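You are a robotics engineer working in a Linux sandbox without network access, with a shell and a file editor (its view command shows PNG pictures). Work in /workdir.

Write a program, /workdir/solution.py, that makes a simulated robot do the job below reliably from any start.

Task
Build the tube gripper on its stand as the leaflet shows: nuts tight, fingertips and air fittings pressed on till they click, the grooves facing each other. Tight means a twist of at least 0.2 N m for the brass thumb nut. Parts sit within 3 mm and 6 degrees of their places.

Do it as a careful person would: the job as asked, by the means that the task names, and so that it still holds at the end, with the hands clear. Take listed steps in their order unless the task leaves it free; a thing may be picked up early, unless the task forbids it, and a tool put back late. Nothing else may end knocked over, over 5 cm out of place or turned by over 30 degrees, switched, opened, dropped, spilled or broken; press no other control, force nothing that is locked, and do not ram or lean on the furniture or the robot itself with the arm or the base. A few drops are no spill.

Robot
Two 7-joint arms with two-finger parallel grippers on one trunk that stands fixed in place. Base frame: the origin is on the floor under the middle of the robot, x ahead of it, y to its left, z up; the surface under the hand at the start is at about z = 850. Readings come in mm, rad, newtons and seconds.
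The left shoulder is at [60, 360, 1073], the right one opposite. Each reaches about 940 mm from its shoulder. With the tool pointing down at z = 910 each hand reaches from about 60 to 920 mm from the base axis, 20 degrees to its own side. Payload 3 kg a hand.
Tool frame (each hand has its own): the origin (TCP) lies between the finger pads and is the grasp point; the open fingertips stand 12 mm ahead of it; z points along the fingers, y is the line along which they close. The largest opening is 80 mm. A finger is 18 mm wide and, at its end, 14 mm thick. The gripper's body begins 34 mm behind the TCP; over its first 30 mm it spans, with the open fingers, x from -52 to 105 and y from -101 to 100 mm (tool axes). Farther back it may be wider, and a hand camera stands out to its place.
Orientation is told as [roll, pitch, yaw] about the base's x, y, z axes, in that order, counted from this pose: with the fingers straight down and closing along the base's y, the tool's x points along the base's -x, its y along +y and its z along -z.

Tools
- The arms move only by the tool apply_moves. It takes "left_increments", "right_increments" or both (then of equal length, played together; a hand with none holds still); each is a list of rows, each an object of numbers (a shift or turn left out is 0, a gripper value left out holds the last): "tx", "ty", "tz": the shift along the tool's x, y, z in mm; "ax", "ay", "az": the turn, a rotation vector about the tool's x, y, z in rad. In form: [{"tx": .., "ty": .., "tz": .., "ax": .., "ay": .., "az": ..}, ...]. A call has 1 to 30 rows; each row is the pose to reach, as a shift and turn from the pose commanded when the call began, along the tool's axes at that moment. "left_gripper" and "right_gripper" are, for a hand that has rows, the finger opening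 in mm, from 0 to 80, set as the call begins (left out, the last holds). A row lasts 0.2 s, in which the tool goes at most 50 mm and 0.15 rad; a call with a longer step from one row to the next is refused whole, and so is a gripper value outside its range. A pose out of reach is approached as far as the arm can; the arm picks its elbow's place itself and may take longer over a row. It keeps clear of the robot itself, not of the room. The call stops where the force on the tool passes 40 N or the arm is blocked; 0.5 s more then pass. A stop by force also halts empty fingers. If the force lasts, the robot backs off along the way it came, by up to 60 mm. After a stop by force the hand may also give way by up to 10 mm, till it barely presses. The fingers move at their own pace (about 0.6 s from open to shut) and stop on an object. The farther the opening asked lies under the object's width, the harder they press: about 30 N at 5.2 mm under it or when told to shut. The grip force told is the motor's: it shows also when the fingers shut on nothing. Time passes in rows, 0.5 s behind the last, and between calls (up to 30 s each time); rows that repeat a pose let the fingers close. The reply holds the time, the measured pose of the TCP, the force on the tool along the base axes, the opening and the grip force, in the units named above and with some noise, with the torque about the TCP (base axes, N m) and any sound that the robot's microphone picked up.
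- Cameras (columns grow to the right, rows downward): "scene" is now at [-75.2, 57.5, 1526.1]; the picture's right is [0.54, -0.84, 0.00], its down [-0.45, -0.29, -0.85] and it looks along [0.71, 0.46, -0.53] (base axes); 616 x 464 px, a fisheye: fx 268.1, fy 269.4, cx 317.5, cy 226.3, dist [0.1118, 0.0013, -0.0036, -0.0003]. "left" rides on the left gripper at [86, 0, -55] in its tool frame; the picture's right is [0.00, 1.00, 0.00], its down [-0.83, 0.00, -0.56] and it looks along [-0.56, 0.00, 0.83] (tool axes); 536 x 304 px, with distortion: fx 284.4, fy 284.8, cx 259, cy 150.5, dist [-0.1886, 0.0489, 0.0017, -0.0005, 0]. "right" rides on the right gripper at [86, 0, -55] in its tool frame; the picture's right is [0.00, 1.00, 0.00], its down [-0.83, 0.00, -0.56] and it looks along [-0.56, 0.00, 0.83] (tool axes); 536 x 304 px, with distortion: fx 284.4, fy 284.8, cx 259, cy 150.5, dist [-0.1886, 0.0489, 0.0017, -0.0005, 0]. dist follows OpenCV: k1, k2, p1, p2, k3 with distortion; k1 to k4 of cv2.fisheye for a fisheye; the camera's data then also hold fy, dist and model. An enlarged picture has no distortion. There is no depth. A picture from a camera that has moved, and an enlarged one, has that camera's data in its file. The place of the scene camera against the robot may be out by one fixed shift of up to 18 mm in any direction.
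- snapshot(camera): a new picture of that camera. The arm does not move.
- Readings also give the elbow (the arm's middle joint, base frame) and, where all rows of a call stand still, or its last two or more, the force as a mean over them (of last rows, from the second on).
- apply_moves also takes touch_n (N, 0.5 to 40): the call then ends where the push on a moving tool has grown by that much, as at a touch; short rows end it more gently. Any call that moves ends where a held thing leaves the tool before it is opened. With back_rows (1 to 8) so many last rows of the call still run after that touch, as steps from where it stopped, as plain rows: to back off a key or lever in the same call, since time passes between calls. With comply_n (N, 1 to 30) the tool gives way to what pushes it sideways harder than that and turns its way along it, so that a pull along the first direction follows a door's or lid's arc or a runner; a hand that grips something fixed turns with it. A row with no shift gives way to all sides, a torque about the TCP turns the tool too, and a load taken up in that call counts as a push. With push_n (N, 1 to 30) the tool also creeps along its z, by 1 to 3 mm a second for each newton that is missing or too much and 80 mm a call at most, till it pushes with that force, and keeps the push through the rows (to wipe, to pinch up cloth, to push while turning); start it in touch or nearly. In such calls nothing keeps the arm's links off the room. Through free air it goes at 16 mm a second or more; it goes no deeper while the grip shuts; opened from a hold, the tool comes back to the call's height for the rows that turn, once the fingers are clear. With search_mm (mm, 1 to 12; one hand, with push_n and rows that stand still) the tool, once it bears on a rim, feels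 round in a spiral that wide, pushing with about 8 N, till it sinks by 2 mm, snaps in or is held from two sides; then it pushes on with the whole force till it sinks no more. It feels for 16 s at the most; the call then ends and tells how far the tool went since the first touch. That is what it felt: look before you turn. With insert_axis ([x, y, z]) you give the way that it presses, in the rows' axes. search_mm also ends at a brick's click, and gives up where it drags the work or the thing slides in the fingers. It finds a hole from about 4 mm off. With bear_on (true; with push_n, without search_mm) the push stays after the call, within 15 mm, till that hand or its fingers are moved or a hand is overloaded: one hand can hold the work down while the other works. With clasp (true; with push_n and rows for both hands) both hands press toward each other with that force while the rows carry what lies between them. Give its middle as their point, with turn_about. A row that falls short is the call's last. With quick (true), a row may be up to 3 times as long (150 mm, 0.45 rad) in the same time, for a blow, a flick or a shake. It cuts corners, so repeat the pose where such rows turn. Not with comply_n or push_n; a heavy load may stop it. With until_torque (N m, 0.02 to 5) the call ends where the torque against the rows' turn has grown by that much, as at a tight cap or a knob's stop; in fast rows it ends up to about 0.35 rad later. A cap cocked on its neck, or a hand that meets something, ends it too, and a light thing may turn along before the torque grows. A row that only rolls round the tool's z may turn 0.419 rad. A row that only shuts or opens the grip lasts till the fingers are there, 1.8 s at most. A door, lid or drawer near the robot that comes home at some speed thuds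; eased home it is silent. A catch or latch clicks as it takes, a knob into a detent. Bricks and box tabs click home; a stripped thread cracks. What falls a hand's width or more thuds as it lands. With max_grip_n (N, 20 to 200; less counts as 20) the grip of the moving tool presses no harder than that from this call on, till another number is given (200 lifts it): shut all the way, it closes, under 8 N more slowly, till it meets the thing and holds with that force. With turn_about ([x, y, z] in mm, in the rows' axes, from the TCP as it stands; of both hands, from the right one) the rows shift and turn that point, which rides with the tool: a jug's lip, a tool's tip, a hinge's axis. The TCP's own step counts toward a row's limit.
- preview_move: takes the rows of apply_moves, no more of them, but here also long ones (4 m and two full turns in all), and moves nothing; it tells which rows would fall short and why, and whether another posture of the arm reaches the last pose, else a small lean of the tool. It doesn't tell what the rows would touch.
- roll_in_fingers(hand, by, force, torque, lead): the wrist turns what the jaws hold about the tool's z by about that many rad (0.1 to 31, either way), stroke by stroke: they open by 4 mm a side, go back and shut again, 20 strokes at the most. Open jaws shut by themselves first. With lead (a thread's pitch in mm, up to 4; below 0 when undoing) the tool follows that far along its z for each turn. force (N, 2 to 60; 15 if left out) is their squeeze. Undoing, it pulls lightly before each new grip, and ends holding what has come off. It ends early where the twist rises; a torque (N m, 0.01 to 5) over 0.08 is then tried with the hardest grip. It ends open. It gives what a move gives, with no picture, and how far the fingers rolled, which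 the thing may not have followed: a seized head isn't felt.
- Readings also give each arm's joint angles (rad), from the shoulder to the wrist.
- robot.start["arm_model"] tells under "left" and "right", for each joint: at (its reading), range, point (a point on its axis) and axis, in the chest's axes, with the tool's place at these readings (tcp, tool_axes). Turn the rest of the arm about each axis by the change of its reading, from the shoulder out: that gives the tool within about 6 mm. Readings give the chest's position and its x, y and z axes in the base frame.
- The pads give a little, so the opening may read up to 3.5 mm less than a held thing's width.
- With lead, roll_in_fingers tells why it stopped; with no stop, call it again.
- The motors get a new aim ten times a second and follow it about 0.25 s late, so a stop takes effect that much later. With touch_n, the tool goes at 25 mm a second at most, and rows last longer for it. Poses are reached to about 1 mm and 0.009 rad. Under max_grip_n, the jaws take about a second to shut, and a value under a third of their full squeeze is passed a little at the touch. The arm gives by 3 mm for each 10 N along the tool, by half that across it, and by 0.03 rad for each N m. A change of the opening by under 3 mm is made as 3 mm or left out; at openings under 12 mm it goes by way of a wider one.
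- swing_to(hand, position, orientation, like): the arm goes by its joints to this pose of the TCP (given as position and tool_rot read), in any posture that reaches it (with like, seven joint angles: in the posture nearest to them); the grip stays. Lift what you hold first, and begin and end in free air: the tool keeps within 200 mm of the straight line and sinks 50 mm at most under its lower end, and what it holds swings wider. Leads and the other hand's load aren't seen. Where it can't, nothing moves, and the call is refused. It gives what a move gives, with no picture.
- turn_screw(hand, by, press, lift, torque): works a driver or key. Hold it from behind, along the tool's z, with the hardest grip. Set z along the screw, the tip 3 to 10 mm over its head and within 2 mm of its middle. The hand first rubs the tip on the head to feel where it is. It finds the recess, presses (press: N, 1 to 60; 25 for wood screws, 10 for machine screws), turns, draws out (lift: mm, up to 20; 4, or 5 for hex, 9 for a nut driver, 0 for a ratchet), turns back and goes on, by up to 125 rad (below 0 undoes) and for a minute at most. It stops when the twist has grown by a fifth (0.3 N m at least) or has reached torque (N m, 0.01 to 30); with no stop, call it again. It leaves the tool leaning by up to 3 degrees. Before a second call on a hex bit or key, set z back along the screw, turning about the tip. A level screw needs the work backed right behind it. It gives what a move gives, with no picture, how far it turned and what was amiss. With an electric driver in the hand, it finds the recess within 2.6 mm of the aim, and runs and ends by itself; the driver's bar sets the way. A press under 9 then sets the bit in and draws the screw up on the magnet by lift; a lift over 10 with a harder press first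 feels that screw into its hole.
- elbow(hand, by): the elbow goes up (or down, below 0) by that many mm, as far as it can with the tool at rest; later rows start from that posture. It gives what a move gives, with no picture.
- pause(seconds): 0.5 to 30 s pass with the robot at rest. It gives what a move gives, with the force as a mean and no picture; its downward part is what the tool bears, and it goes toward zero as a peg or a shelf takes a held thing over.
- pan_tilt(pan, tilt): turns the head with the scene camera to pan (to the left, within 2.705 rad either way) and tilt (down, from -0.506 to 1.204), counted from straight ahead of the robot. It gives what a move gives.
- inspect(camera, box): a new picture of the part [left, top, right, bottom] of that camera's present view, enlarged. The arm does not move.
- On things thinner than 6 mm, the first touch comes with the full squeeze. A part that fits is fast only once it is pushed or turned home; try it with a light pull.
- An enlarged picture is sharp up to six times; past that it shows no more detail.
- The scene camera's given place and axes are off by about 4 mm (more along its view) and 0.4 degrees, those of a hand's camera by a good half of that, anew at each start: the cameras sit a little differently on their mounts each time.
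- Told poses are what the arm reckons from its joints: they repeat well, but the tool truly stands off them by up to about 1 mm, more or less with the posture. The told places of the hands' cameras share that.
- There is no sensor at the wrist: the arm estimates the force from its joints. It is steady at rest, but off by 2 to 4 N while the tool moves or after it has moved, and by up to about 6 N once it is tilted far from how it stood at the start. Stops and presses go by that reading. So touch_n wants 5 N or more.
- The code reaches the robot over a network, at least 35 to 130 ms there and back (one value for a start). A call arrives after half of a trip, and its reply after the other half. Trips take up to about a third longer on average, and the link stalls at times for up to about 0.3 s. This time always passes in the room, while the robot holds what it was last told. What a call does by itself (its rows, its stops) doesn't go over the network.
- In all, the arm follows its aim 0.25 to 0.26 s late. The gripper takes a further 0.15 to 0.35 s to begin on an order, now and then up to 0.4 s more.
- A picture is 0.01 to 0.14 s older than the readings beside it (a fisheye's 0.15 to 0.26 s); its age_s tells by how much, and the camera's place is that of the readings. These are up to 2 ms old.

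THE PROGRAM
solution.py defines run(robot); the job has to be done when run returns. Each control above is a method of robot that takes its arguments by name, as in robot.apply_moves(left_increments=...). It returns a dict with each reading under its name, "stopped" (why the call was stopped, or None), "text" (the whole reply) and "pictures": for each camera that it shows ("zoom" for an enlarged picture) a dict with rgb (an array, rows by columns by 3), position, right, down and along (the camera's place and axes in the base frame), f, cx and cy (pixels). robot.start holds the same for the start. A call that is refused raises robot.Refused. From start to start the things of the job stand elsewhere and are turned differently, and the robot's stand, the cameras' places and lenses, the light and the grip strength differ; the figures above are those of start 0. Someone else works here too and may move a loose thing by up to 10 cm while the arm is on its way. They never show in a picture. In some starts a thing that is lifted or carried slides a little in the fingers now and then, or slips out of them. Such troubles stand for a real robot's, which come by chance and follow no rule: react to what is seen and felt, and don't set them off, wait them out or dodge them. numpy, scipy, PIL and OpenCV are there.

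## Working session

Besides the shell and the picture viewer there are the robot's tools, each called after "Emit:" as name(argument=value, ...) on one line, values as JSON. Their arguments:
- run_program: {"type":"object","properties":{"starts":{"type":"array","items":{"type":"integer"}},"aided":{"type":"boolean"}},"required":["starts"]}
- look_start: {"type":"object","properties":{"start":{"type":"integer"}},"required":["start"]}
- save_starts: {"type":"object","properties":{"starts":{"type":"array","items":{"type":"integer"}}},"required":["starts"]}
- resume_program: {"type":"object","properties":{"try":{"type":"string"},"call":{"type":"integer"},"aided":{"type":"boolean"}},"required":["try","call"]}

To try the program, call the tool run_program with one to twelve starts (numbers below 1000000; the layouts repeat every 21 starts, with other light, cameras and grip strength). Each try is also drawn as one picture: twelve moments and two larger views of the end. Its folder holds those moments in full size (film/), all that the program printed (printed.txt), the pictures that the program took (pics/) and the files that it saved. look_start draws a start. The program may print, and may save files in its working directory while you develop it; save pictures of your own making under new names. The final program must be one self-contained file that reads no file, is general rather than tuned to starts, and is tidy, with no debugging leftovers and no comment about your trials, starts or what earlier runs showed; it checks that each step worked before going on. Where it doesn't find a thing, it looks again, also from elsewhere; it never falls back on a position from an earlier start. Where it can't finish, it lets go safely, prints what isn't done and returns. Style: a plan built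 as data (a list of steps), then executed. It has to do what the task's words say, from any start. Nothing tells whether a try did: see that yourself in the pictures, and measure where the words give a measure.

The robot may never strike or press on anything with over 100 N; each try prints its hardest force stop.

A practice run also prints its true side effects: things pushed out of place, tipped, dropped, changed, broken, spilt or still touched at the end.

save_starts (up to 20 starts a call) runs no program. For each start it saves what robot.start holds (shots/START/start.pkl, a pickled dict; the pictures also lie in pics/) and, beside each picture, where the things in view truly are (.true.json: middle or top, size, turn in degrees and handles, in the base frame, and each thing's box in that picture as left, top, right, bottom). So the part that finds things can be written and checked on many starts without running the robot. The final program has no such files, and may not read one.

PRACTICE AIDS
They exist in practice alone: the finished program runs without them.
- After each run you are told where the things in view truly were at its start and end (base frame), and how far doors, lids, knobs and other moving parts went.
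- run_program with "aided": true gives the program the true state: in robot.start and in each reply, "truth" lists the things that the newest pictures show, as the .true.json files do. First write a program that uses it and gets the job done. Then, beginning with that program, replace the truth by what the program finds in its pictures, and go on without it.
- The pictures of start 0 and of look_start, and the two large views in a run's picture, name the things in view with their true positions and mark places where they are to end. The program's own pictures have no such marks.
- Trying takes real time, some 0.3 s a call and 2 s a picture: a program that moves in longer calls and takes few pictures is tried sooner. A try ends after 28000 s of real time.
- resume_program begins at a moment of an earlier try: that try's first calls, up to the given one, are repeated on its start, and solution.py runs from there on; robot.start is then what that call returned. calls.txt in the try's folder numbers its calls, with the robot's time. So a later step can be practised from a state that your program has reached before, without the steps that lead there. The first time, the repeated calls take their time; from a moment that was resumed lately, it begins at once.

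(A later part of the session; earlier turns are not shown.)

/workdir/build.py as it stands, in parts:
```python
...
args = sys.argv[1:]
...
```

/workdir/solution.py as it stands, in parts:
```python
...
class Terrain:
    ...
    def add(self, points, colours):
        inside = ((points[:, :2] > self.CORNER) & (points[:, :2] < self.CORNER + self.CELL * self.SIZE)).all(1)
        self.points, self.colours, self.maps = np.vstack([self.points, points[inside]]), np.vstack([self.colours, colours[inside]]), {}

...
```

View /tmp/m.png

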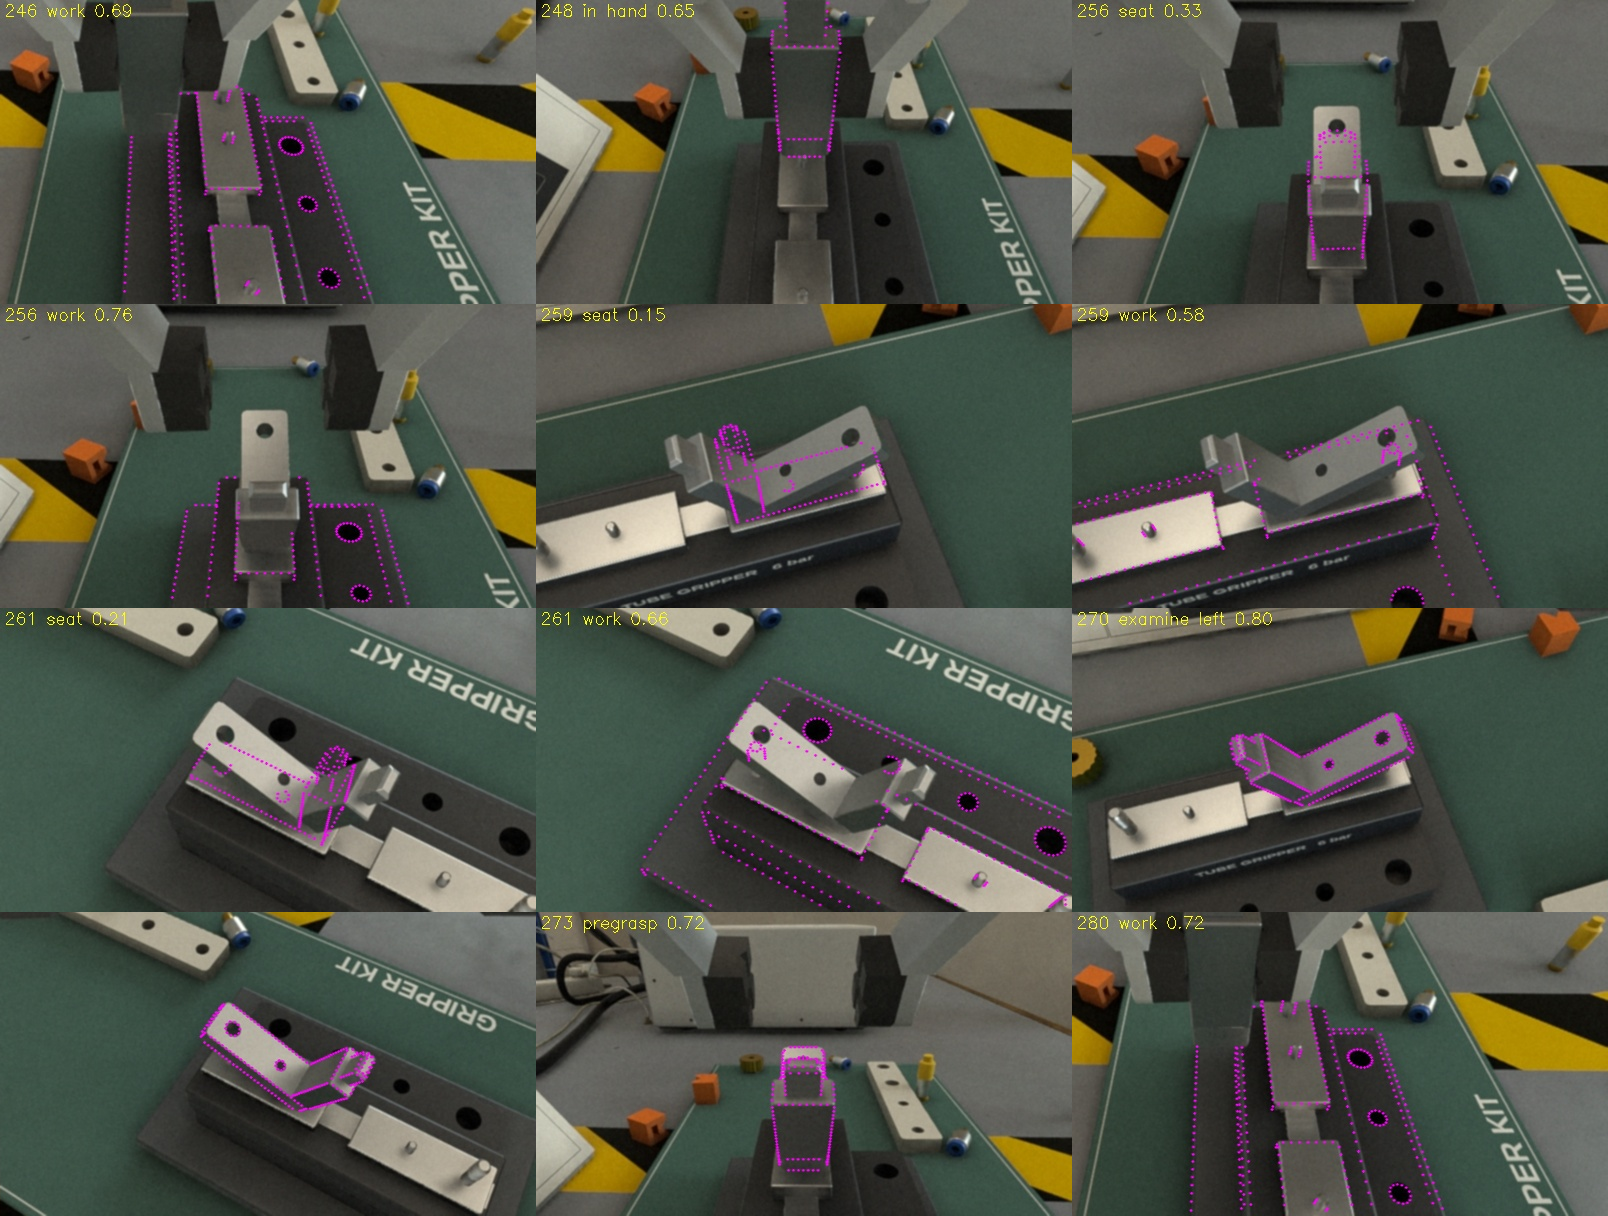

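```bash
cd /workdir; python build.py final; grep -nE 'say\(|# dev|show\(|checkpoint|keep\(|Counted|open\(|pickle|truth' solution.py; awk '{ if (length($0) > 150) print FILENAME": "FNR": "length($0) }' solution.py | head; python -m pyflakes solution.py 2>&1 | head; python - <<'EOF'
import ast, re
src=open('solution.py').read(); tree=ast.parse(src)
names=set()
for n in ast.walk(tree):
    if isinstance(n,(ast.FunctionDef,ast.ClassDef)): names.add(n.name)
    if isinstance(n,ast.Name) and isinstance(n.ctx,ast.Store): names.add(n.id)
    if isinstance(n,ast.Attribute) and isinstance(n.ctx,ast.Store): names.add(n.attr)
    if isinstance(n,ast.alias): names.add(n.asname or n.name)
    if isinstance(n,ast.arg): names.add(n.arg)
print([k for k in names if len(re.findall(r'\b'+re.escape(k)+r'\b',src))<2])
# locals stored and never loaded
for f in ast.walk(tree):
    if isinstance(f,ast.FunctionDef):
        st={n.id for n in ast.walk(f) if isinstance(n,ast.Name) and isinstance(n.ctx,ast.Store)}|{a.arg for a in f.args.args}
        ld={n.id for n in ast.walk(f) if isinstance(n,ast.Name) and isinstance(n.ctx,ast.Load)}
        if st-ld-{'_','self'}: print(f.name, st-ld)
EOF
cat src/30_shape.py src/32_models.py
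```

```text
1875 lines
python3.13: No module named pyflakes
[]
cloud_of {'cost'}
# ---------------------------------------------------------------- shapes

class Shape:
    """A thing's edges, its colours and the convex solids that it is made of.

    An edge is sampled every step mm, as rows of: point, piece of edge, outward direction of a fillet, radius of a fillet or rod.
    """

    def __init__(self, step):
        self.step, self.edges = step, np.zeros((0, 10))
        self.paints, self.pieces, self.solids = [], [], []

    def mark(self, points, pieces, outward=(0, 0, 0), radius=0.0):
        rows = np.zeros((len(points), 10))
        rows[:, :3], rows[:, 3:6], rows[:, 6:9], rows[:, 9] = points, pieces, outward, radius
        self.edges = np.vstack([self.edges, rows])

    def line(self, start, end, trim=0.6, outward=(0, 0, 0), radius=0.0):
        way = np.subtract(end, start)
        length = norm(way) - 2 * trim
        count = max(1, round(length / self.step))
        self.mark(start + np.outer(trim + length * (np.arange(count) + 0.5) / count, unit(way)), unit(way) * length / count, outward, radius)

    def ring(self, x, y, z, radius):
        spokes = circle(max(8, round(2 * np.pi * radius / self.step)))
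        self.mark(radius * spokes + (x, y, z), np.cross(Z_AXIS, spokes) * 2 * np.pi * radius / len(spokes))

    def rim(self, outline, z, trim=0.6):
        for start, end in zip(outline, outline[1:] + outline[:1]):
            self.line((*start, z), (*end, z), trim)

    def solid(self, corners):
        self.pieces.append(np.array(corners, float))
        self.solids.append(hull(corners))

    def block(self, xs, ys, zs, fillet=0.0, corner=0.0, bottom=False):
        """A box whose upright edges are rounded by corner, and its top and bottom edges by fillet."""
        middle, half = np.mean([xs, ys, zs], 1), np.ptp([xs, ys, zs], 1) / 2
        for way, a, b in product(np.eye(3), (-1, 1), (-1, 1)):
            outward = a * np.roll(way, 1) + b * np.roll(way, 2)
            radius, trim = (corner, fillet) if way[2] else (fillet, corner)
            if bottom or outward[2] >= 0:
                axis = middle + outward * (half - radius)
                self.line(axis - way * half, axis + way * half, trim + 0.5, unit(outward), radius)
        self.solid(middle + (half - 0.3 * np.array([corner, corner, fillet])) * list(product((-1, 1), repeat=3)))

    def rod(self, x, y, zs, radius, rims=(), colour=None):
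        for end in rims:
            self.ring(x, y, zs[end], radius)
        for side in (-1, 1):
            self.line((x, y, zs[0]), (x, y, zs[1]), 0.2, radius=side * radius)
        self.solid(np.vstack([radius * circle(12) + (x, y, z) for z in zs]))
        if colour:
            self.paints.append((colour, radius * circle(12) + (x, y, np.mean(zs))))

    def joined(self, other, pose):
        """This shape with another set on it at that pose."""
        both, turn = Shape(self.step), pose[:3, :3].T
        both.edges, both.paints = self.edges, self.paints
        both.mark(put(pose, other.edges[:, :3]), other.edges[:, 3:6] @ turn, other.edges[:, 6:9] @ turn, other.edges[:, 9])
        both.pieces, both.solids = self.pieces + [put(pose, piece) for piece in other.pieces], self.solids + other.solids_at(pose)
        return both

    def solids_at(self, pose):
        return [planes @ inv(pose) for planes in self.solids]

    @cached_property
    def corners(self):
        return np.vstack(self.pieces)

    @cached_property
    def points(self):
        """Points all over the boxes round its pieces."""
        return skin([np.column_stack([piece.min(0), piece.max(0)]) for piece in self.pieces], 7)

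    @cached_property
    def middle(self):
        return (self.corners.min(0) + self.corners.max(0)) / 2

    @cached_property
    def radius(self):
        return norm(self.corners - self.middle, axis=1).max()

    def outline(self, eye):
        """The edge points as seen from the eye (or from each of a stack), the piece of edge at each, and which of them show."""
        axis, pieces, outward, radius = np.hsplit(self.edges, [3, 6, 9])
        across = np.cross(unit(pieces), eye[..., None, :] - axis)
        near = np.minimum(np.abs(radius) / np.maximum(norm(across, axis=-1, keepdims=True), 1e-6), 1)
        side = np.sign((across * outward).sum(-1, keepdims=True) + 1e-6 * radius)
        grazed = near * unit(np.cross(across, pieces)) + side * np.sqrt(1 - near ** 2) * unit(across)
        on_fillet = (grazed * outward).sum(-1, keepdims=True) >= 0.707 * norm(outward, axis=1, keepdims=True)
        points = axis + np.abs(radius) * np.where(on_fillet, grazed, outward)
        return points, pieces, ~hidden(points, eye, self.solids)


def skin(boxes, spacing):
    """Points all over the faces of these boxes."""
    points = []
    for box in np.array(boxes, float):
        grid = np.array(list(product(*(np.linspace(low, high, int((high - low) / spacing) + 2) for low, high in box))))
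        points.append(grid[(np.isclose(grid, box[:, 0]) | np.isclose(grid, box[:, 1])).any(1)])
    return np.vstack(points)


def circle(count):
    angles = np.arange(count) * 2 * np.pi / count
    return np.column_stack([np.cos(angles), np.sin(angles), np.zeros(count)])
# ---------------------------------------------------------------- the kit's things, each in its own frame with z up as built

def board_shape():
    shape = Shape(10)
    shape.block((-125, 125), (-310, 310), (-8, 0))
    shape.step = 3
    shape.block((-79, -48.5), (-282, -122), (0, 12), corner=2)
    for y, radius in ((-135, 4.3), (-179, 4.3), (-223, 6.3), (-267, 6.3)):
        shape.ring(-64, y, 12, radius)
    return shape


def stand_shape():
    shape = Shape(4)
    shape.block((-95, 95), (-57.5, 57.5), (0, 16.5), fillet=2.5, corner=2.5)
    shape.step = 1.5
    for x, radius in ((-42, 4), (42, 6)):
        shape.rod(x, 12.5, (16.5, 28.3), radius)
        shape.ring(x, 12.5, 30, radius - 1.5)
    return shape


def body_shape():
    shape = Shape(4)
    shape.block((-72, 72), (-38, 38), (0, 19), corner=4, bottom=True)
    shape.block((-72, 72), (-5, 37.5), (19, 39.3), fillet=1.2, corner=1.2)
    for side in (-1, 1):
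        shape.step = 3
        shape.block((8.2 * side, 68.1 * side), (5.05, 26.95), (41, 46.8))
        shape.step = 1.8
        shape.rod(58 * side, 16, (46.8, 66), 3)
        shape.ring(58 * side, 16, 67, 1.95)
        shape.rod(32 * side, 16, (46.8, 52.8), 2)
        shape.ring(18 * side, -26, 19, 4.1)
        shape.ring(54 * side, -26, 19, 6.15)
    shape.paints.append(("dark", np.array(list(product((-66, -36, 0, 36, 66), (-30, -18), (19,))))))
    return shape


def finger_shape():
    shape = Shape(2)
    shape.block((0, 56), (-9.05, 9.05), (0, 9), corner=2, bottom=True)
    shape.block((0, 10), (-8.9, 8.9), (9, 42.2), fillet=0.6, corner=0.6)
    shape.block((2.5, 7.5), (-5, 5), (42.2, 52.8))
    shape.block((3.7, 6.3), (-3.8, 3.8), (52.8, 54))
    for (x, radius), z in product(((21, 2.2), (47, 3.2)), (0, 9)):
        shape.ring(x, 0, z, radius)
    return shape


def tip_shape():
    shape = Shape(1.5)
    outline = [(9.6, -10), (-9.6, -10), (-9.6, -6), (-3.8, 0), (-9.6, 6), (-9.6, 10), (9.6, 10)]
    shape.rim(outline, 0)
    shape.rim(outline, 22)
    shape.rim([(0.2, -5.2), (5.6, -5.2), (5.6, 5.2), (0.2, 5.2)], 0)
    for corner in outline:
        shape.line((*corner, 0), (*corner, 22))
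    for side in (-1, 1):
        shape.solid([(x, side * y, z) for x, y in ((9.6, -1), (9.6, 10), (-9.6, 10), (-9.6, 6), (-2.8, -1)) for z in (0, 22)])
    faces = (4, 10, 11), (4, -10, 11), (9.6, 0, 11), (-9.6, 8, 11), (-9.6, -8, 11), (4, 0, 22), (-3, 7, 0), (-3, -7, 0)
    shape.paints.append(("orange", np.array(faces)))
    return shape


def nut_shape():
    shape = Shape(1.5)
    shape.rod(0, 0, (4, 16), 12.6, rims=(0, 1))
    shape.rod(0, 0, (0, 4), 7, rims=(0,))
    shape.ring(0, 0, 16, 3.2)
    shape.ring(0, 0, 0, 3.2)
    shape.paints.append(("yellow", np.vstack([radius * circle(8) + (0, 0, z) for radius, z in ((9.5, 4), (12.6, 10), (9.5, 16))])))
    return shape


def fitting_shape():
    shape = Shape(1.2)
    shape.rod(0, 0, (1.2, 10), 4, colour="yellow")
    shape.ring(0, 0, 0, 3.1)
    shape.solid(np.vstack([3 * circle(6) + (0, 0, z) for z in (0, 1.2)]))
    shape.rod(0, 0, (10, 23.6), 7, rims=(0, 1))
    shape.rod(0, 0, (24, 28), 6.2, rims=(1,), colour="blue")
    shape.paints.append(("blue", 5 * circle(8) + (0, 0, 28)))
    return shape


def sensor_shape():
    shape = Shape(1.5)
    shape.rod(0, 0, (1.2, 22), 6, rims=(0,))
    shape.ring(0, 0, 5.2, 6)
    shape.solid(np.vstack([4.8 * circle(12) + (0, 0, z) for z in (0, 1.2)]))
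    shape.rod(0, 0, (22, 37), 6.85, rims=(0,), colour="yellow")
    shape.rod(0, 0, (38, 43), 4, rims=(1,), colour="yellow")
    return shape


def pads_shape(gap):
    """The hand's own pads and fingers, in the tool's frame."""
    shape = Shape(1)
    for side in (-1, 1):
        face, inner, seam, back = (side * (gap / 2 + depth) for depth in (0.5, 3, 9.0, 14))
        shape.solid(list(product((-9, 9), (face, back), (-6, 9.1))))
        shape.solid([(x, side * (gap / 2 + y), z) for x in (-10.5, 10.5) for y, z in ((10, -7), (15, -7), (25, -23), (25, -34), (12, -34))])
        shape.line((9, seam, -6), (9, seam, 9.1), 1.5)
        for x, z in ((9, 9.1), (9, -6), (-9, -6)):
            shape.line((x, inner, z), (x, seam, z))
    return shape
```

```bash
cd /workdir; cat src/40_fit.py src/50_chain.py src/64_planner.py
```

```text
# ---------------------------------------------------------------- finding a shape's pose in pictures

FINE = (2, 1.3, 0.9, 0.6, 0.5, 0.4)  # reaches for a pose that is nearly known


@dataclass
class Fit:
    pose: np.ndarray
    share: float
    score: float
    colour: float

    @property
    def hue(self):
        """A factor for the right colours, which highlights may hide in part."""
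        return min(1, self.colour / 0.5)

    @property
    def sure(self):
        return self.share > 0.55


def edge_matches(shape, pose, view, reach):
    """For each edge point in sight: the point, its sideways direction, how far off (mm) the picture's edge lies, how sure that is, and its length."""
    points, pieces, shown = shape.outline(put(inv(pose), view.eye))
    points, pieces = put(pose, points[shown]), pieces[shown] @ pose[:3, :3].T
    shown = view.shows(points)
    points, pieces = points[shown], pieces[shown]
    pixels, scale = view.pixels(points), view.scale(points)
    run = view.pixels(points + pieces / 2) - view.pixels(points - pieces / 2)
    ahead = unit(run)
    across = ahead[:, ::-1] * (-1, 1)
    steps = np.arange(-reach - 1, reach + 1.1, 0.5)
    grid = pixels[:, None, None] + steps[:, None, None] * across[:, None, None] + np.array([[-1.5], [0], [1.5]]) * ahead[:, None, None]
    strips = np.sqrt(view.colours(grid) + 15) * 22
    profile = strips.mean(2)
    slope = norm(profile[:, 2:] - profile[:, :-2], axis=-1)
    slope = np.maximum(slope - norm(strips[:, 1:-1, 2] - strips[:, 1:-1, 0], axis=-1) * 0.4, 0)
    peaks = (slope[:, 1:-1] >= slope[:, :-2]) & (slope[:, 1:-1] > slope[:, 2:])
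    merit = peaks * slope[:, 1:-1] / (slope[:, 1:-1] + 12) * np.exp(-(steps[2:-2] / reach) ** 2 * 1.4)
    best, index = merit.argmax(1) + 1, np.arange(len(points))
    before, at, after = (slope[index, best + step] for step in (-1, 0, 1))
    offset = steps[1:-1][best] + np.clip(0.25 * (before - after) / np.minimum(before - 2 * at + after, -1e-6), -0.3, 0.3)
    depthward = -(across * (pixels - view.centre)).sum(1) / view.focal
    sideways = np.column_stack([across, depthward]) @ view.pose[:3, :3].T
    sure = np.clip((at - 1.5) / 4, 0, 1) * (merit.max(1) > 0)
    return points, sideways, offset / scale, sure, norm(run, axis=1) / scale, scale


def refine(shape, pose, views, slack=(8, 8, 8, 0.3, 0.3, 0.3), reaches=(3, 2, 1.3, 0.9, 0.6, 0.5), axes=np.eye(3), play=0.01):
    """The fit in which the shape's edges lie on those in the views.

    slack: how far the given pose may be off, in mm and rad along and about the axes; reaches: how far (mm) each round looks for edges;
    play: how far (mm) each view may be shifted against the others.
    """
    stiffness = np.diag(1 / np.square([*slack, *[play] * 3 * len(views)]))
    change = np.zeros(len(stiffness))
    shifts = change[6:].reshape(-1, 3)
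    for reach in reaches:
        pivot = put(pose, shape.middle)
        found = [edge_matches(shape, own, view, float(np.clip(round(reach * view.scale(pivot)), 2, 30)))
                 for own, view in zip(moved(pose, shifts), views)]
        points, sideways, offset, sure, length, scale = map(np.concatenate, zip(*found))
        jacobian = np.hstack([sideways @ axes, np.cross(points - pivot, sideways) @ axes, block_diag(*(matches[1] for matches in found))])
        spread = np.maximum(0.3 * reach, 0.6 / scale)
        step = np.zeros_like(change)
        for _ in range(4):
            weight = 0.1 * sure * length / (spread ** 2 + (offset - jacobian @ step) ** 2)
            step = np.linalg.solve((jacobian.T * weight) @ jacobian + stiffness, (jacobian.T * weight) @ offset - stiffness @ change)
        change += step
        pose = frame(pivot + axes @ step[:3], axes @ step[3:6]) @ moved(pose, -pivot)
    return Fit(pose, *evidence(shape, moved(pose, shifts), views))


def evidence(shape, poses, views):
    """How well each view bears its pose out: the share of edge found, the found less the missing length (mm), and the share of right colours."""
    found = [edge_matches(shape, pose, view, 4.0) for pose, view in zip(poses, views)]
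    _, _, offset, sure, length, scale = map(np.concatenate, zip(*found))
    support = sure * np.exp(-(offset / (0.25 + 0.8 / scale)) ** 2)
    right = [np.zeros(0)]
    for (pose, view), (name, spots) in product(zip(poses, views), shape.paints):
        spots = put(pose, spots[~hidden(spots, put(inv(pose), view.eye), shape.solids)])
        right.append(coloured(view.colours(view.pixels(spots[view.shows(spots)])), name))
    right = np.concatenate(right)
    return support @ length / max(length.sum(), 22 * len(views)), (support - 0.4) @ length / len(views), (right.sum() + 0.5) / (len(right) + 0.5)


def likely_poses(shape, poses, view, span, count):
    """Those of the poses whose outlines match the view best when each may slide by up to span on its level."""
    poses = poses.copy()
    middle = put(poses, shape.middle).mean(0)
    grain = shape.radius / 24
    zoom, shift = 1 / (grain * view.scale(middle)), int(span / grain) + 1
    half = 40 + shift
    origin = view.pixels(middle) - half / zoom
    image = cv2.GaussianBlur(np.sqrt(np.float32(view.image) + 15) * 22, (0, 0), 0.45 / zoom)
    image = cv2.warpAffine(image, np.column_stack([zoom * np.eye(2), -zoom * origin]), (2 * half, 2 * half), borderMode=cv2.BORDER_REPLICATE)
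    slopes = np.stack([cv2.Sobel(image, -1, 1, 0), cv2.Sobel(image, -1, 0, 1)], -1) / 8
    whole = np.square(slopes).sum((2, 3)) + 1e-6
    maps = []
    for across in circle(24)[:12, :2]:
        part = np.square(slopes @ across).sum(2)
        answer = np.float32((part / whole) ** 5 * part / (part + 6))
        answer = cv2.GaussianBlur(cv2.dilate(answer, np.ones((2, 2))), (0, 0), 0.9)
        maps.append(answer - 0.6 * cv2.blur(answer, (15, 15)) - 0.15)
    windows = sliding_window_view(np.float32(maps), (2 * shift + 1,) * 2, axis=(1, 2))
    scores = []
    for some in np.array_split(poses, len(poses) // 100 + 1):
        points, pieces, shown = shape.outline(put(inv(some), view.eye))
        pixels = view.pixels(put(some, points))
        runs = view.pixels(put(some, points + pieces)) - pixels
        bins = np.round(np.arctan2(runs[..., 0], -runs[..., 1]) * 12 / np.pi).astype(int) % 12
        cells = np.clip(np.round((pixels - origin) * zoom).astype(int) - shift, 0, windows.shape[1] - 1)
        for pose, seen, length, way, cell in zip(some, shown, np.float32(norm(runs, axis=-1)), bins, cells):
            table = np.tensordot(length[seen], windows[way[seen], cell[seen, 1], cell[seen, 0]], 1)
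            scores.append(table.max())
            slide = np.array(np.unravel_index(table.argmax(), table.shape))[::-1] - shift
            centre = put(pose, shape.middle)
            pose[:3, 3] += view.on_level(view.pixels(centre) + slide / zoom, centre[2]) - centre
    return poses[np.argsort(scores)[::-1][:count]]


def best_fit(shape, guesses, views, **options):
    """The best of the fits that start from these guesses."""
    return max((refine(shape, guess, views, **options) for guess in guesses), key=lambda fit: fit.score * fit.hue)


def nudged(shape, pose, shifts=(), turns=()):
    """The pose, and the poses got by each of these shifts and turns about the shape's middle, either way."""
    pivot = put(pose, shape.middle)
    steps = [frame(pivot + side * np.array(shift)) for shift in shifts for side in (-1, 1)]
    steps += [frame(pivot, side * np.array(turn)) for turn in turns for side in (-1, 1)]
    return [pose] + [step @ moved(pose, -pivot) for step in steps]
# ---------------------------------------------------------------- arm kinematics

class Chain:
    """One arm's joints, from the model that the robot tells at the start."""

    REST = np.array([0.0, 0.1, 0.0, 2.0, 0.0, 1.1, 0.0])
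    PULL = np.array([0.3, 0.0, 1.0, 0.0, 0.15, 0.0, 0.0])
    BENT_ELBOW, BENT_WRIST = 0.62, -0.3

    def __init__(self, model, chest):
        self.at = np.array(model["at"])
        self.low, self.high = np.array(model["range"]).T
        self.low[[3, 5]] = self.BENT_ELBOW, self.BENT_WRIST
        self.points = put(chest, model["point"])
        self.axes = unit(model["axis"]) @ chest[:3, :3].T
        self.tool = chest @ from_axes(*model["tool_axes"], model["tcp"])
        self.shoulder = self.points[0]
        self.crosses = np.cross(np.eye(3), self.axes[:, None])

    def forward(self, angles):
        """Tool poses, joint points and joint axes for a stack of joint angles."""
        carry = np.tile(np.eye(4), (len(angles), 1, 1))
        points, axes = [], []
        for joint, cross in enumerate(self.crosses):
            points.append(put(carry, self.points[joint]))
            axes.append(carry[:, :3, :3] @ self.axes[joint])
            change = (angles[:, joint] - self.at[joint])[:, None, None]
            step = np.tile(np.eye(4), (len(angles), 1, 1))
            step[:, :3, :3] += np.sin(change) * cross + (1 - np.cos(change)) * (cross @ cross)
            step[:, :3, 3] = self.points[joint] - step[:, :3, :3] @ self.points[joint]
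            carry = carry @ step
        return carry @ self.tool, np.stack(points, 1), np.stack(axes, 1)

    def wrist(self, angles):
        """Points along the wrist and the forearm, which bulges to one side, for a stack of joint angles."""
        _, points, axes = self.forward(angles)
        along = [points[:, 5] + share * (points[:, 3] - points[:, 5]) for share in (0, 0.3, 0.6)]
        return np.stack(along + [point - 70 * axes[:, 5] for point in along[:2]], 1)

    def solve(self, targets):
        """Elbow-up joint angles for a stack of tool poses, and their room to the joint limits (< 0: out of reach)."""
        angles = np.tile(self.REST, (len(targets), 1))
        away = targets[:, :3, 3] - self.shoulder
        angles[:, 0] = np.arctan2(away[:, 1], away[:, 0]) * self.axes[0, 2]
        for _ in range(24):
            tools, points, axes = self.forward(angles)
            twist = np.swapaxes(tools[:, :3, :3], 1, 2) @ targets[:, :3, :3]
            twist = np.arctan2(twist[:, 1, 0] - twist[:, 0, 1], twist[:, 0, 0] + twist[:, 1, 1])
            angles[:, 6] += twist * np.sign((axes[:, 6] * tools[:, :3, 2]).sum(1))
            error = np.hstack([(targets - tools)[:, :3, 3] / 300, np.cross(tools[:, :3, 2], targets[:, :3, 2])])
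            jacobian = np.concatenate([np.cross(axes, tools[:, None, :3, 3] - points) / 300, axes], 2)
            pull = 0.4 * self.PULL * (self.REST - angles)
            gram = np.swapaxes(jacobian, 1, 2) @ jacobian + 1e-3 * np.eye(6)
            rest = error - (pull[:, None] @ jacobian)[:, 0]
            step = pull + (jacobian @ np.linalg.solve(gram, rest[..., None]))[..., 0]
            angles += step / np.maximum(1, np.abs(step).max(1, keepdims=True) / 0.4)
            angles[:, :6] = np.clip(angles[:, :6], self.low[:6], self.high[:6])
        middle = (self.low[6] + self.high[6]) / 2
        angles[:, 6] = (angles[:, 6] - middle + np.pi) % (2 * np.pi) - np.pi + middle
        room = np.minimum(angles - self.low, self.high - angles).min(1)
        return angles, np.where(norm(error, axis=1) < 0.008, room, -1.0)
# ---------------------------------------------------------------- choosing hands, grasps and ways

STEEPEST = 1.0  # the most that a hand ever leans, rad
REGRASP = 4.0  # the drawback of putting a part down on the way


@dataclass
class Move:
    """An arm takes the part at source with that grasp and width, and brings it to target: its place if final, else a rest."""
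    arm: Arm
    source: np.ndarray
    grasp: np.ndarray
    width: float
    target: np.ndarray
    final: bool


def strain(arm, tools, terrain):
    """How awkward each of these poses is for the arm: more so if it is like one that failed, and infinitely if it cannot be reached."""
    keys = np.round(np.hstack([tools[:, :3, 3] / 12, tools[:, :3, 1:3].reshape(-1, 6) * 14]))
    _, distinct, same = np.unique(keys, axis=0, return_index=True, return_inverse=True)
    angles, room = arm.chain.solve(tools[distinct])
    room = np.minimum(room, (np.minimum(angles - arm.chain.low, arm.chain.high - angles)[:, [3, 5, 6]] - (0.08, 0.35, 0.15)).min(1))
    possible = (room > 0.05) & (terrain.above(arm.chain.wrist(angles), 45) > 62)
    doubt = sum(2 * np.exp(-np.square((tools - miss)[:, :3] / (0.5, 0.5, 0.5, 80)).sum((1, 2))) for miss in arm.misses)
    twist = 4 * np.maximum(np.abs(angles[:, 4]) - 1.2, 0) + 0.1 * np.abs(angles[:, 6])
    return np.where(possible, 5 * np.maximum(0.35 - room, 0) + twist, np.inf)[same] + doubt


def hand_costs(arms, terrain, kind, poses, lean, skew):
    """The drawback of each arm holding the part at each pose with each grasp; lean and skew limit the slope of the hand and its jaws."""
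    grasps, widths, _ = kind.grasps
    slant = np.arccos(np.clip(-poses[:, 2, :3] @ grasps[:, :3, 2].T, -1, 1))
    slope = np.abs(poses[:, 2, :3] @ grasps[:, :3, 1].T)
    pose, grasp = np.nonzero((slant < lean) & (slope < skew))
    free = terrain.headroom(poses[pose] @ grasps[grasp], widths[grasp], TIGHT) > 0
    pose, grasp = pose[free], grasp[free]
    tools = poses[pose] @ grasps[grasp]
    cramped = np.clip(-terrain.headroom(tools, widths[grasp], ROOMY) / 4, 0, 1.5)
    costs = np.full((len(arms),) + slant.shape, np.inf, np.float32)
    for cost, arm in zip(costs, arms):
        if len(tools):
            cost[pose, grasp] = strain(arm, tools, terrain) + cramped + slant[pose, grasp] ** 2 + 3 * slope[pose, grasp]
    return costs


def take_costs(arms, terrain, kind, pose):
    return hand_costs(arms, terrain, kind, kind.alike(pose), STEEPEST, 0.72)


def seat_costs(arms, terrain, kind, place):
    return hand_costs(arms, terrain, kind, moved(kind.alike(place), kind.proud * Z_AXIS), kind.lean, 0.05)


def rests_at(kind, spot):
    """The part's ways to rest on the spot: for each, the poses that look like it and the poses from which it settles into it."""
    for up in kind.rests:
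        upright = kind.round and abs(up[2]) > 0.5
        tilts = frame(turn=[side * kind.tilt * axis for axis in np.eye(3) for side in (-1, 1) if abs(axis @ up) < 0.5])[:4 * (kind.tilt > 0)]
        for turn in round_the_clock(1 if upright else 8) @ with_up(up):
            turns = kind.alike(turn)[::2 if upright else 12]
            yield kind.resting(turns, spot), kind.resting((turns[:, None] @ tilts).reshape(-1, 4, 4), spot)


def choose_move(arms, terrain, kind, pose, place, spots, early):
    """The first move of the easiest way to bring the part to its place, by way of rests on one of the spots if need be, or if it is early."""
    grasps, widths, own = kind.grasps
    sources, places = kind.alike(pose), kind.alike(place)
    takes = take_costs(arms, terrain, kind, pose)
    seats = seat_costs(arms, terrain, kind, place)
    direct = seats + (np.inf if early else 0)
    targets, onward = places, direct
    while (takes.min(1) + onward.min(1) + own).min() > (REGRASP + 2 if targets is places else 100):
        spot = next(spots, None)
        if spot is None or np.isinf(takes.min()):
            return None
        rests = list(rests_at(kind, spot))
        targets = np.concatenate([places] + [poses for rest in rests for poses in rest])
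        state = np.concatenate([np.full(len(poses), index) for index, rest in enumerate(rests) for poses in rest])
        tilted = np.concatenate([np.full(len(poses), index == 1) for rest in rests for index, poses in enumerate(rest)])
        costs = hand_costs(arms, terrain, kind, targets[len(places):], STEEPEST, 0.05)
        onward = direct
        for _ in range(4):
            value = np.full(len(rests), np.inf)
            np.minimum.at(value, state[~tilted], (costs[:, ~tilted] + (np.minimum(onward.min(1), seats.min(1)) + own)[:, None]).min((0, 2)))
            onward = np.concatenate([direct, costs + np.float32(value[state] + REGRASP + 0.3 * tilted)[:, None]], 1)
    total = takes.min(1) + onward.min(1) + own
    arm, grasp = np.unravel_index(total.argmin(), total.shape)
    target = onward[arm, :, grasp].argmin()
    return Move(arms[arm], sources[takes[arm, :, grasp].argmin()], grasps[grasp], widths[grasp], targets[target], target < len(places))


def crossing(start, end, winding):
    """Poses from start to end, with the hand's lean and its turn about the vertical each changing evenly."""
    level = [tipped_to(pose, Z_AXIS, -Z_AXIS) for pose in (start, end)]
    leans = [turn_of(pose @ inv(flat)) for pose, flat in zip((start, end), level)]
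    turn = turn_of(level[1] @ inv(level[0]))[2]
    turn -= winding * 2 * np.pi * np.sign(turn)
    count = int(max(norm(end[:3, 3] - start[:3, 3]) / 20, np.hypot(turn, norm(leans[1] - leans[0])) / 0.12)) + 2
    poses = frame(turn=np.linspace(*leans, count)) @ spin(Z_AXIS, np.linspace(0, turn, count)) @ level[0]
    poses[:, :3, 3] = np.linspace(start[:3, 3], end[:3, 3], count)
    return poses


def find_route(arm, terrain, start, end, load):
    """The poses by which the hand gets from above start to above end, clear of all things; None if the arm cannot follow them."""
    ramp = -30.0 * np.maximum(np.abs(np.arange(-12, 13)) - 1, 0)
    stretched = arm.chain.solve(start[None])[1][0] < 0.15
    for margin, winding in product((WIDE, ROOMY), (0, 1)):
        poses = crossing(start, end, winding)
        lowest = put(poses, np.vstack([HAND, FINGERS, load]))[..., 2].min(1)
        room = np.minimum(terrain.headroom(poses, arm.gap if len(load) else 80, margin, load), lowest - BOARD - 35)
        room = np.minimum(room, terrain.above(arm.chain.wrist(arm.chain.solve(poses)[0]), 45) - 70)
        needed = ndimage.grey_dilation(poses[:, 2, 3] - np.minimum(room, 0), structure=ramp, mode="nearest")
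        poses[:, 2, 3] = np.minimum(np.maximum.accumulate(needed), np.maximum.accumulate(needed[::-1])[::-1])
        angles, room = arm.chain.solve(poses)
        excused = stretched & (norm(poses[:, :3, 3] - start[:3, 3], axis=1) < 80)
        if (excused | (room >= 0)).all() and np.abs(np.diff(angles, axis=0)).max() < 0.6:
            return poses


def leaning(pitches):
    """Turns of the hand all round the clock at each of these pitches, and the pitch of each."""
    turns = round_the_clock(24) @ spin(Y_AXIS, np.array(pitches))[:, None] @ from_reading((0, 0, 0), (0, 0, 0))
    return turns.reshape(-1, 4, 4), np.repeat(pitches, 24)


def choose_touch(arms, terrain, spot, axis, way):
    """The arm and the pose of its hand that put the fingertips on the spot, astride the axis, and can go on along the way; None if none can."""
    tools, pitches = leaning((0, 0.2, -0.2, 0.35, -0.35, 0.5, -0.5))
    tools[:, :3, 3] = spot - 12 * tools[:, :3, 2] + 9 * np.sign(tools[:, 2:3, 0].round(2)) * tools[:, :3, 0]
    tight, roomy = (np.minimum(*(terrain.headroom(poses, 0, margin) for poses in (tools, moved(tools, way)))) for margin in (0, ROOMY))
    own = np.where(tight > 0, np.clip(-roomy / 4, 0, 1.5), np.inf) + 2 * np.abs(pitches) + 4 * np.abs(tools[:, :3, 1] @ axis)
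    costs = np.array([own + strain(arm, tools, terrain) + norm(arm.pose - tools, axis=(1, 2)) / 300 for arm in arms])
    arm, tool = np.unravel_index(costs.argmin(), costs.shape)
    if np.isfinite(costs.min()):
        return arms[arm], tools[tool]


def viewpoints(arm, terrain, spot, radius, distance, margin):
    """Two poses from which the arm's camera sees the spot from well apart; None if it has no such poses."""
    tools, pitches = leaning((0.3, 0.1, -0.1, -0.35))
    along = (tools @ CAMERA)[:, :3, 2]
    tools[:, :3, 3] = spot - distance * along - (tools @ CAMERA)[:, :3, 3]
    rays = spot - np.arange(1.2 * radius, distance, 4)[:, None] * along[:, None]
    cost = strain(arm, tools, terrain) + np.where(terrain.headroom(tools, 80, margin) > 0, 0, np.inf)
    cost += 3 * (terrain.above(rays, ROOMY) < 0) + np.abs(pitches - 0.1)
    pairs = cost + 1.5 * cost[:, None] + 6 * np.maximum(0.9 - np.arccos(np.clip(along @ along.T, -1, 1)), 0)
    if pairs.min() < 14:
        return tools[list(np.unravel_index(pairs.argmin(), pairs.shape))]
```

```bash
cd /workdir; grep -n "until_torque" runs/042_start124/calls.txt | head -5 | cut -c1-400; sed -n '100,104p' runs/042_start124/calls.txt | cut -c1-300; grep -ci "snap\|click" runs/042_start124/calls.txt; rm -rf runs/0[0-2]*/pics; df -h . | tail -1; md5sum solution.py; cp solution.py dev/final_043.py
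```

```text
100 117.8 s inspect
101 117.9 s inspect
102 119.0 s apply_moves
103 119.1 s inspect
104 120.2 s apply_moves
0
/dev/vda        252G   43G   39G  53% /
786ef88d99e7a2923f3194e63306c70f  solution.py
```

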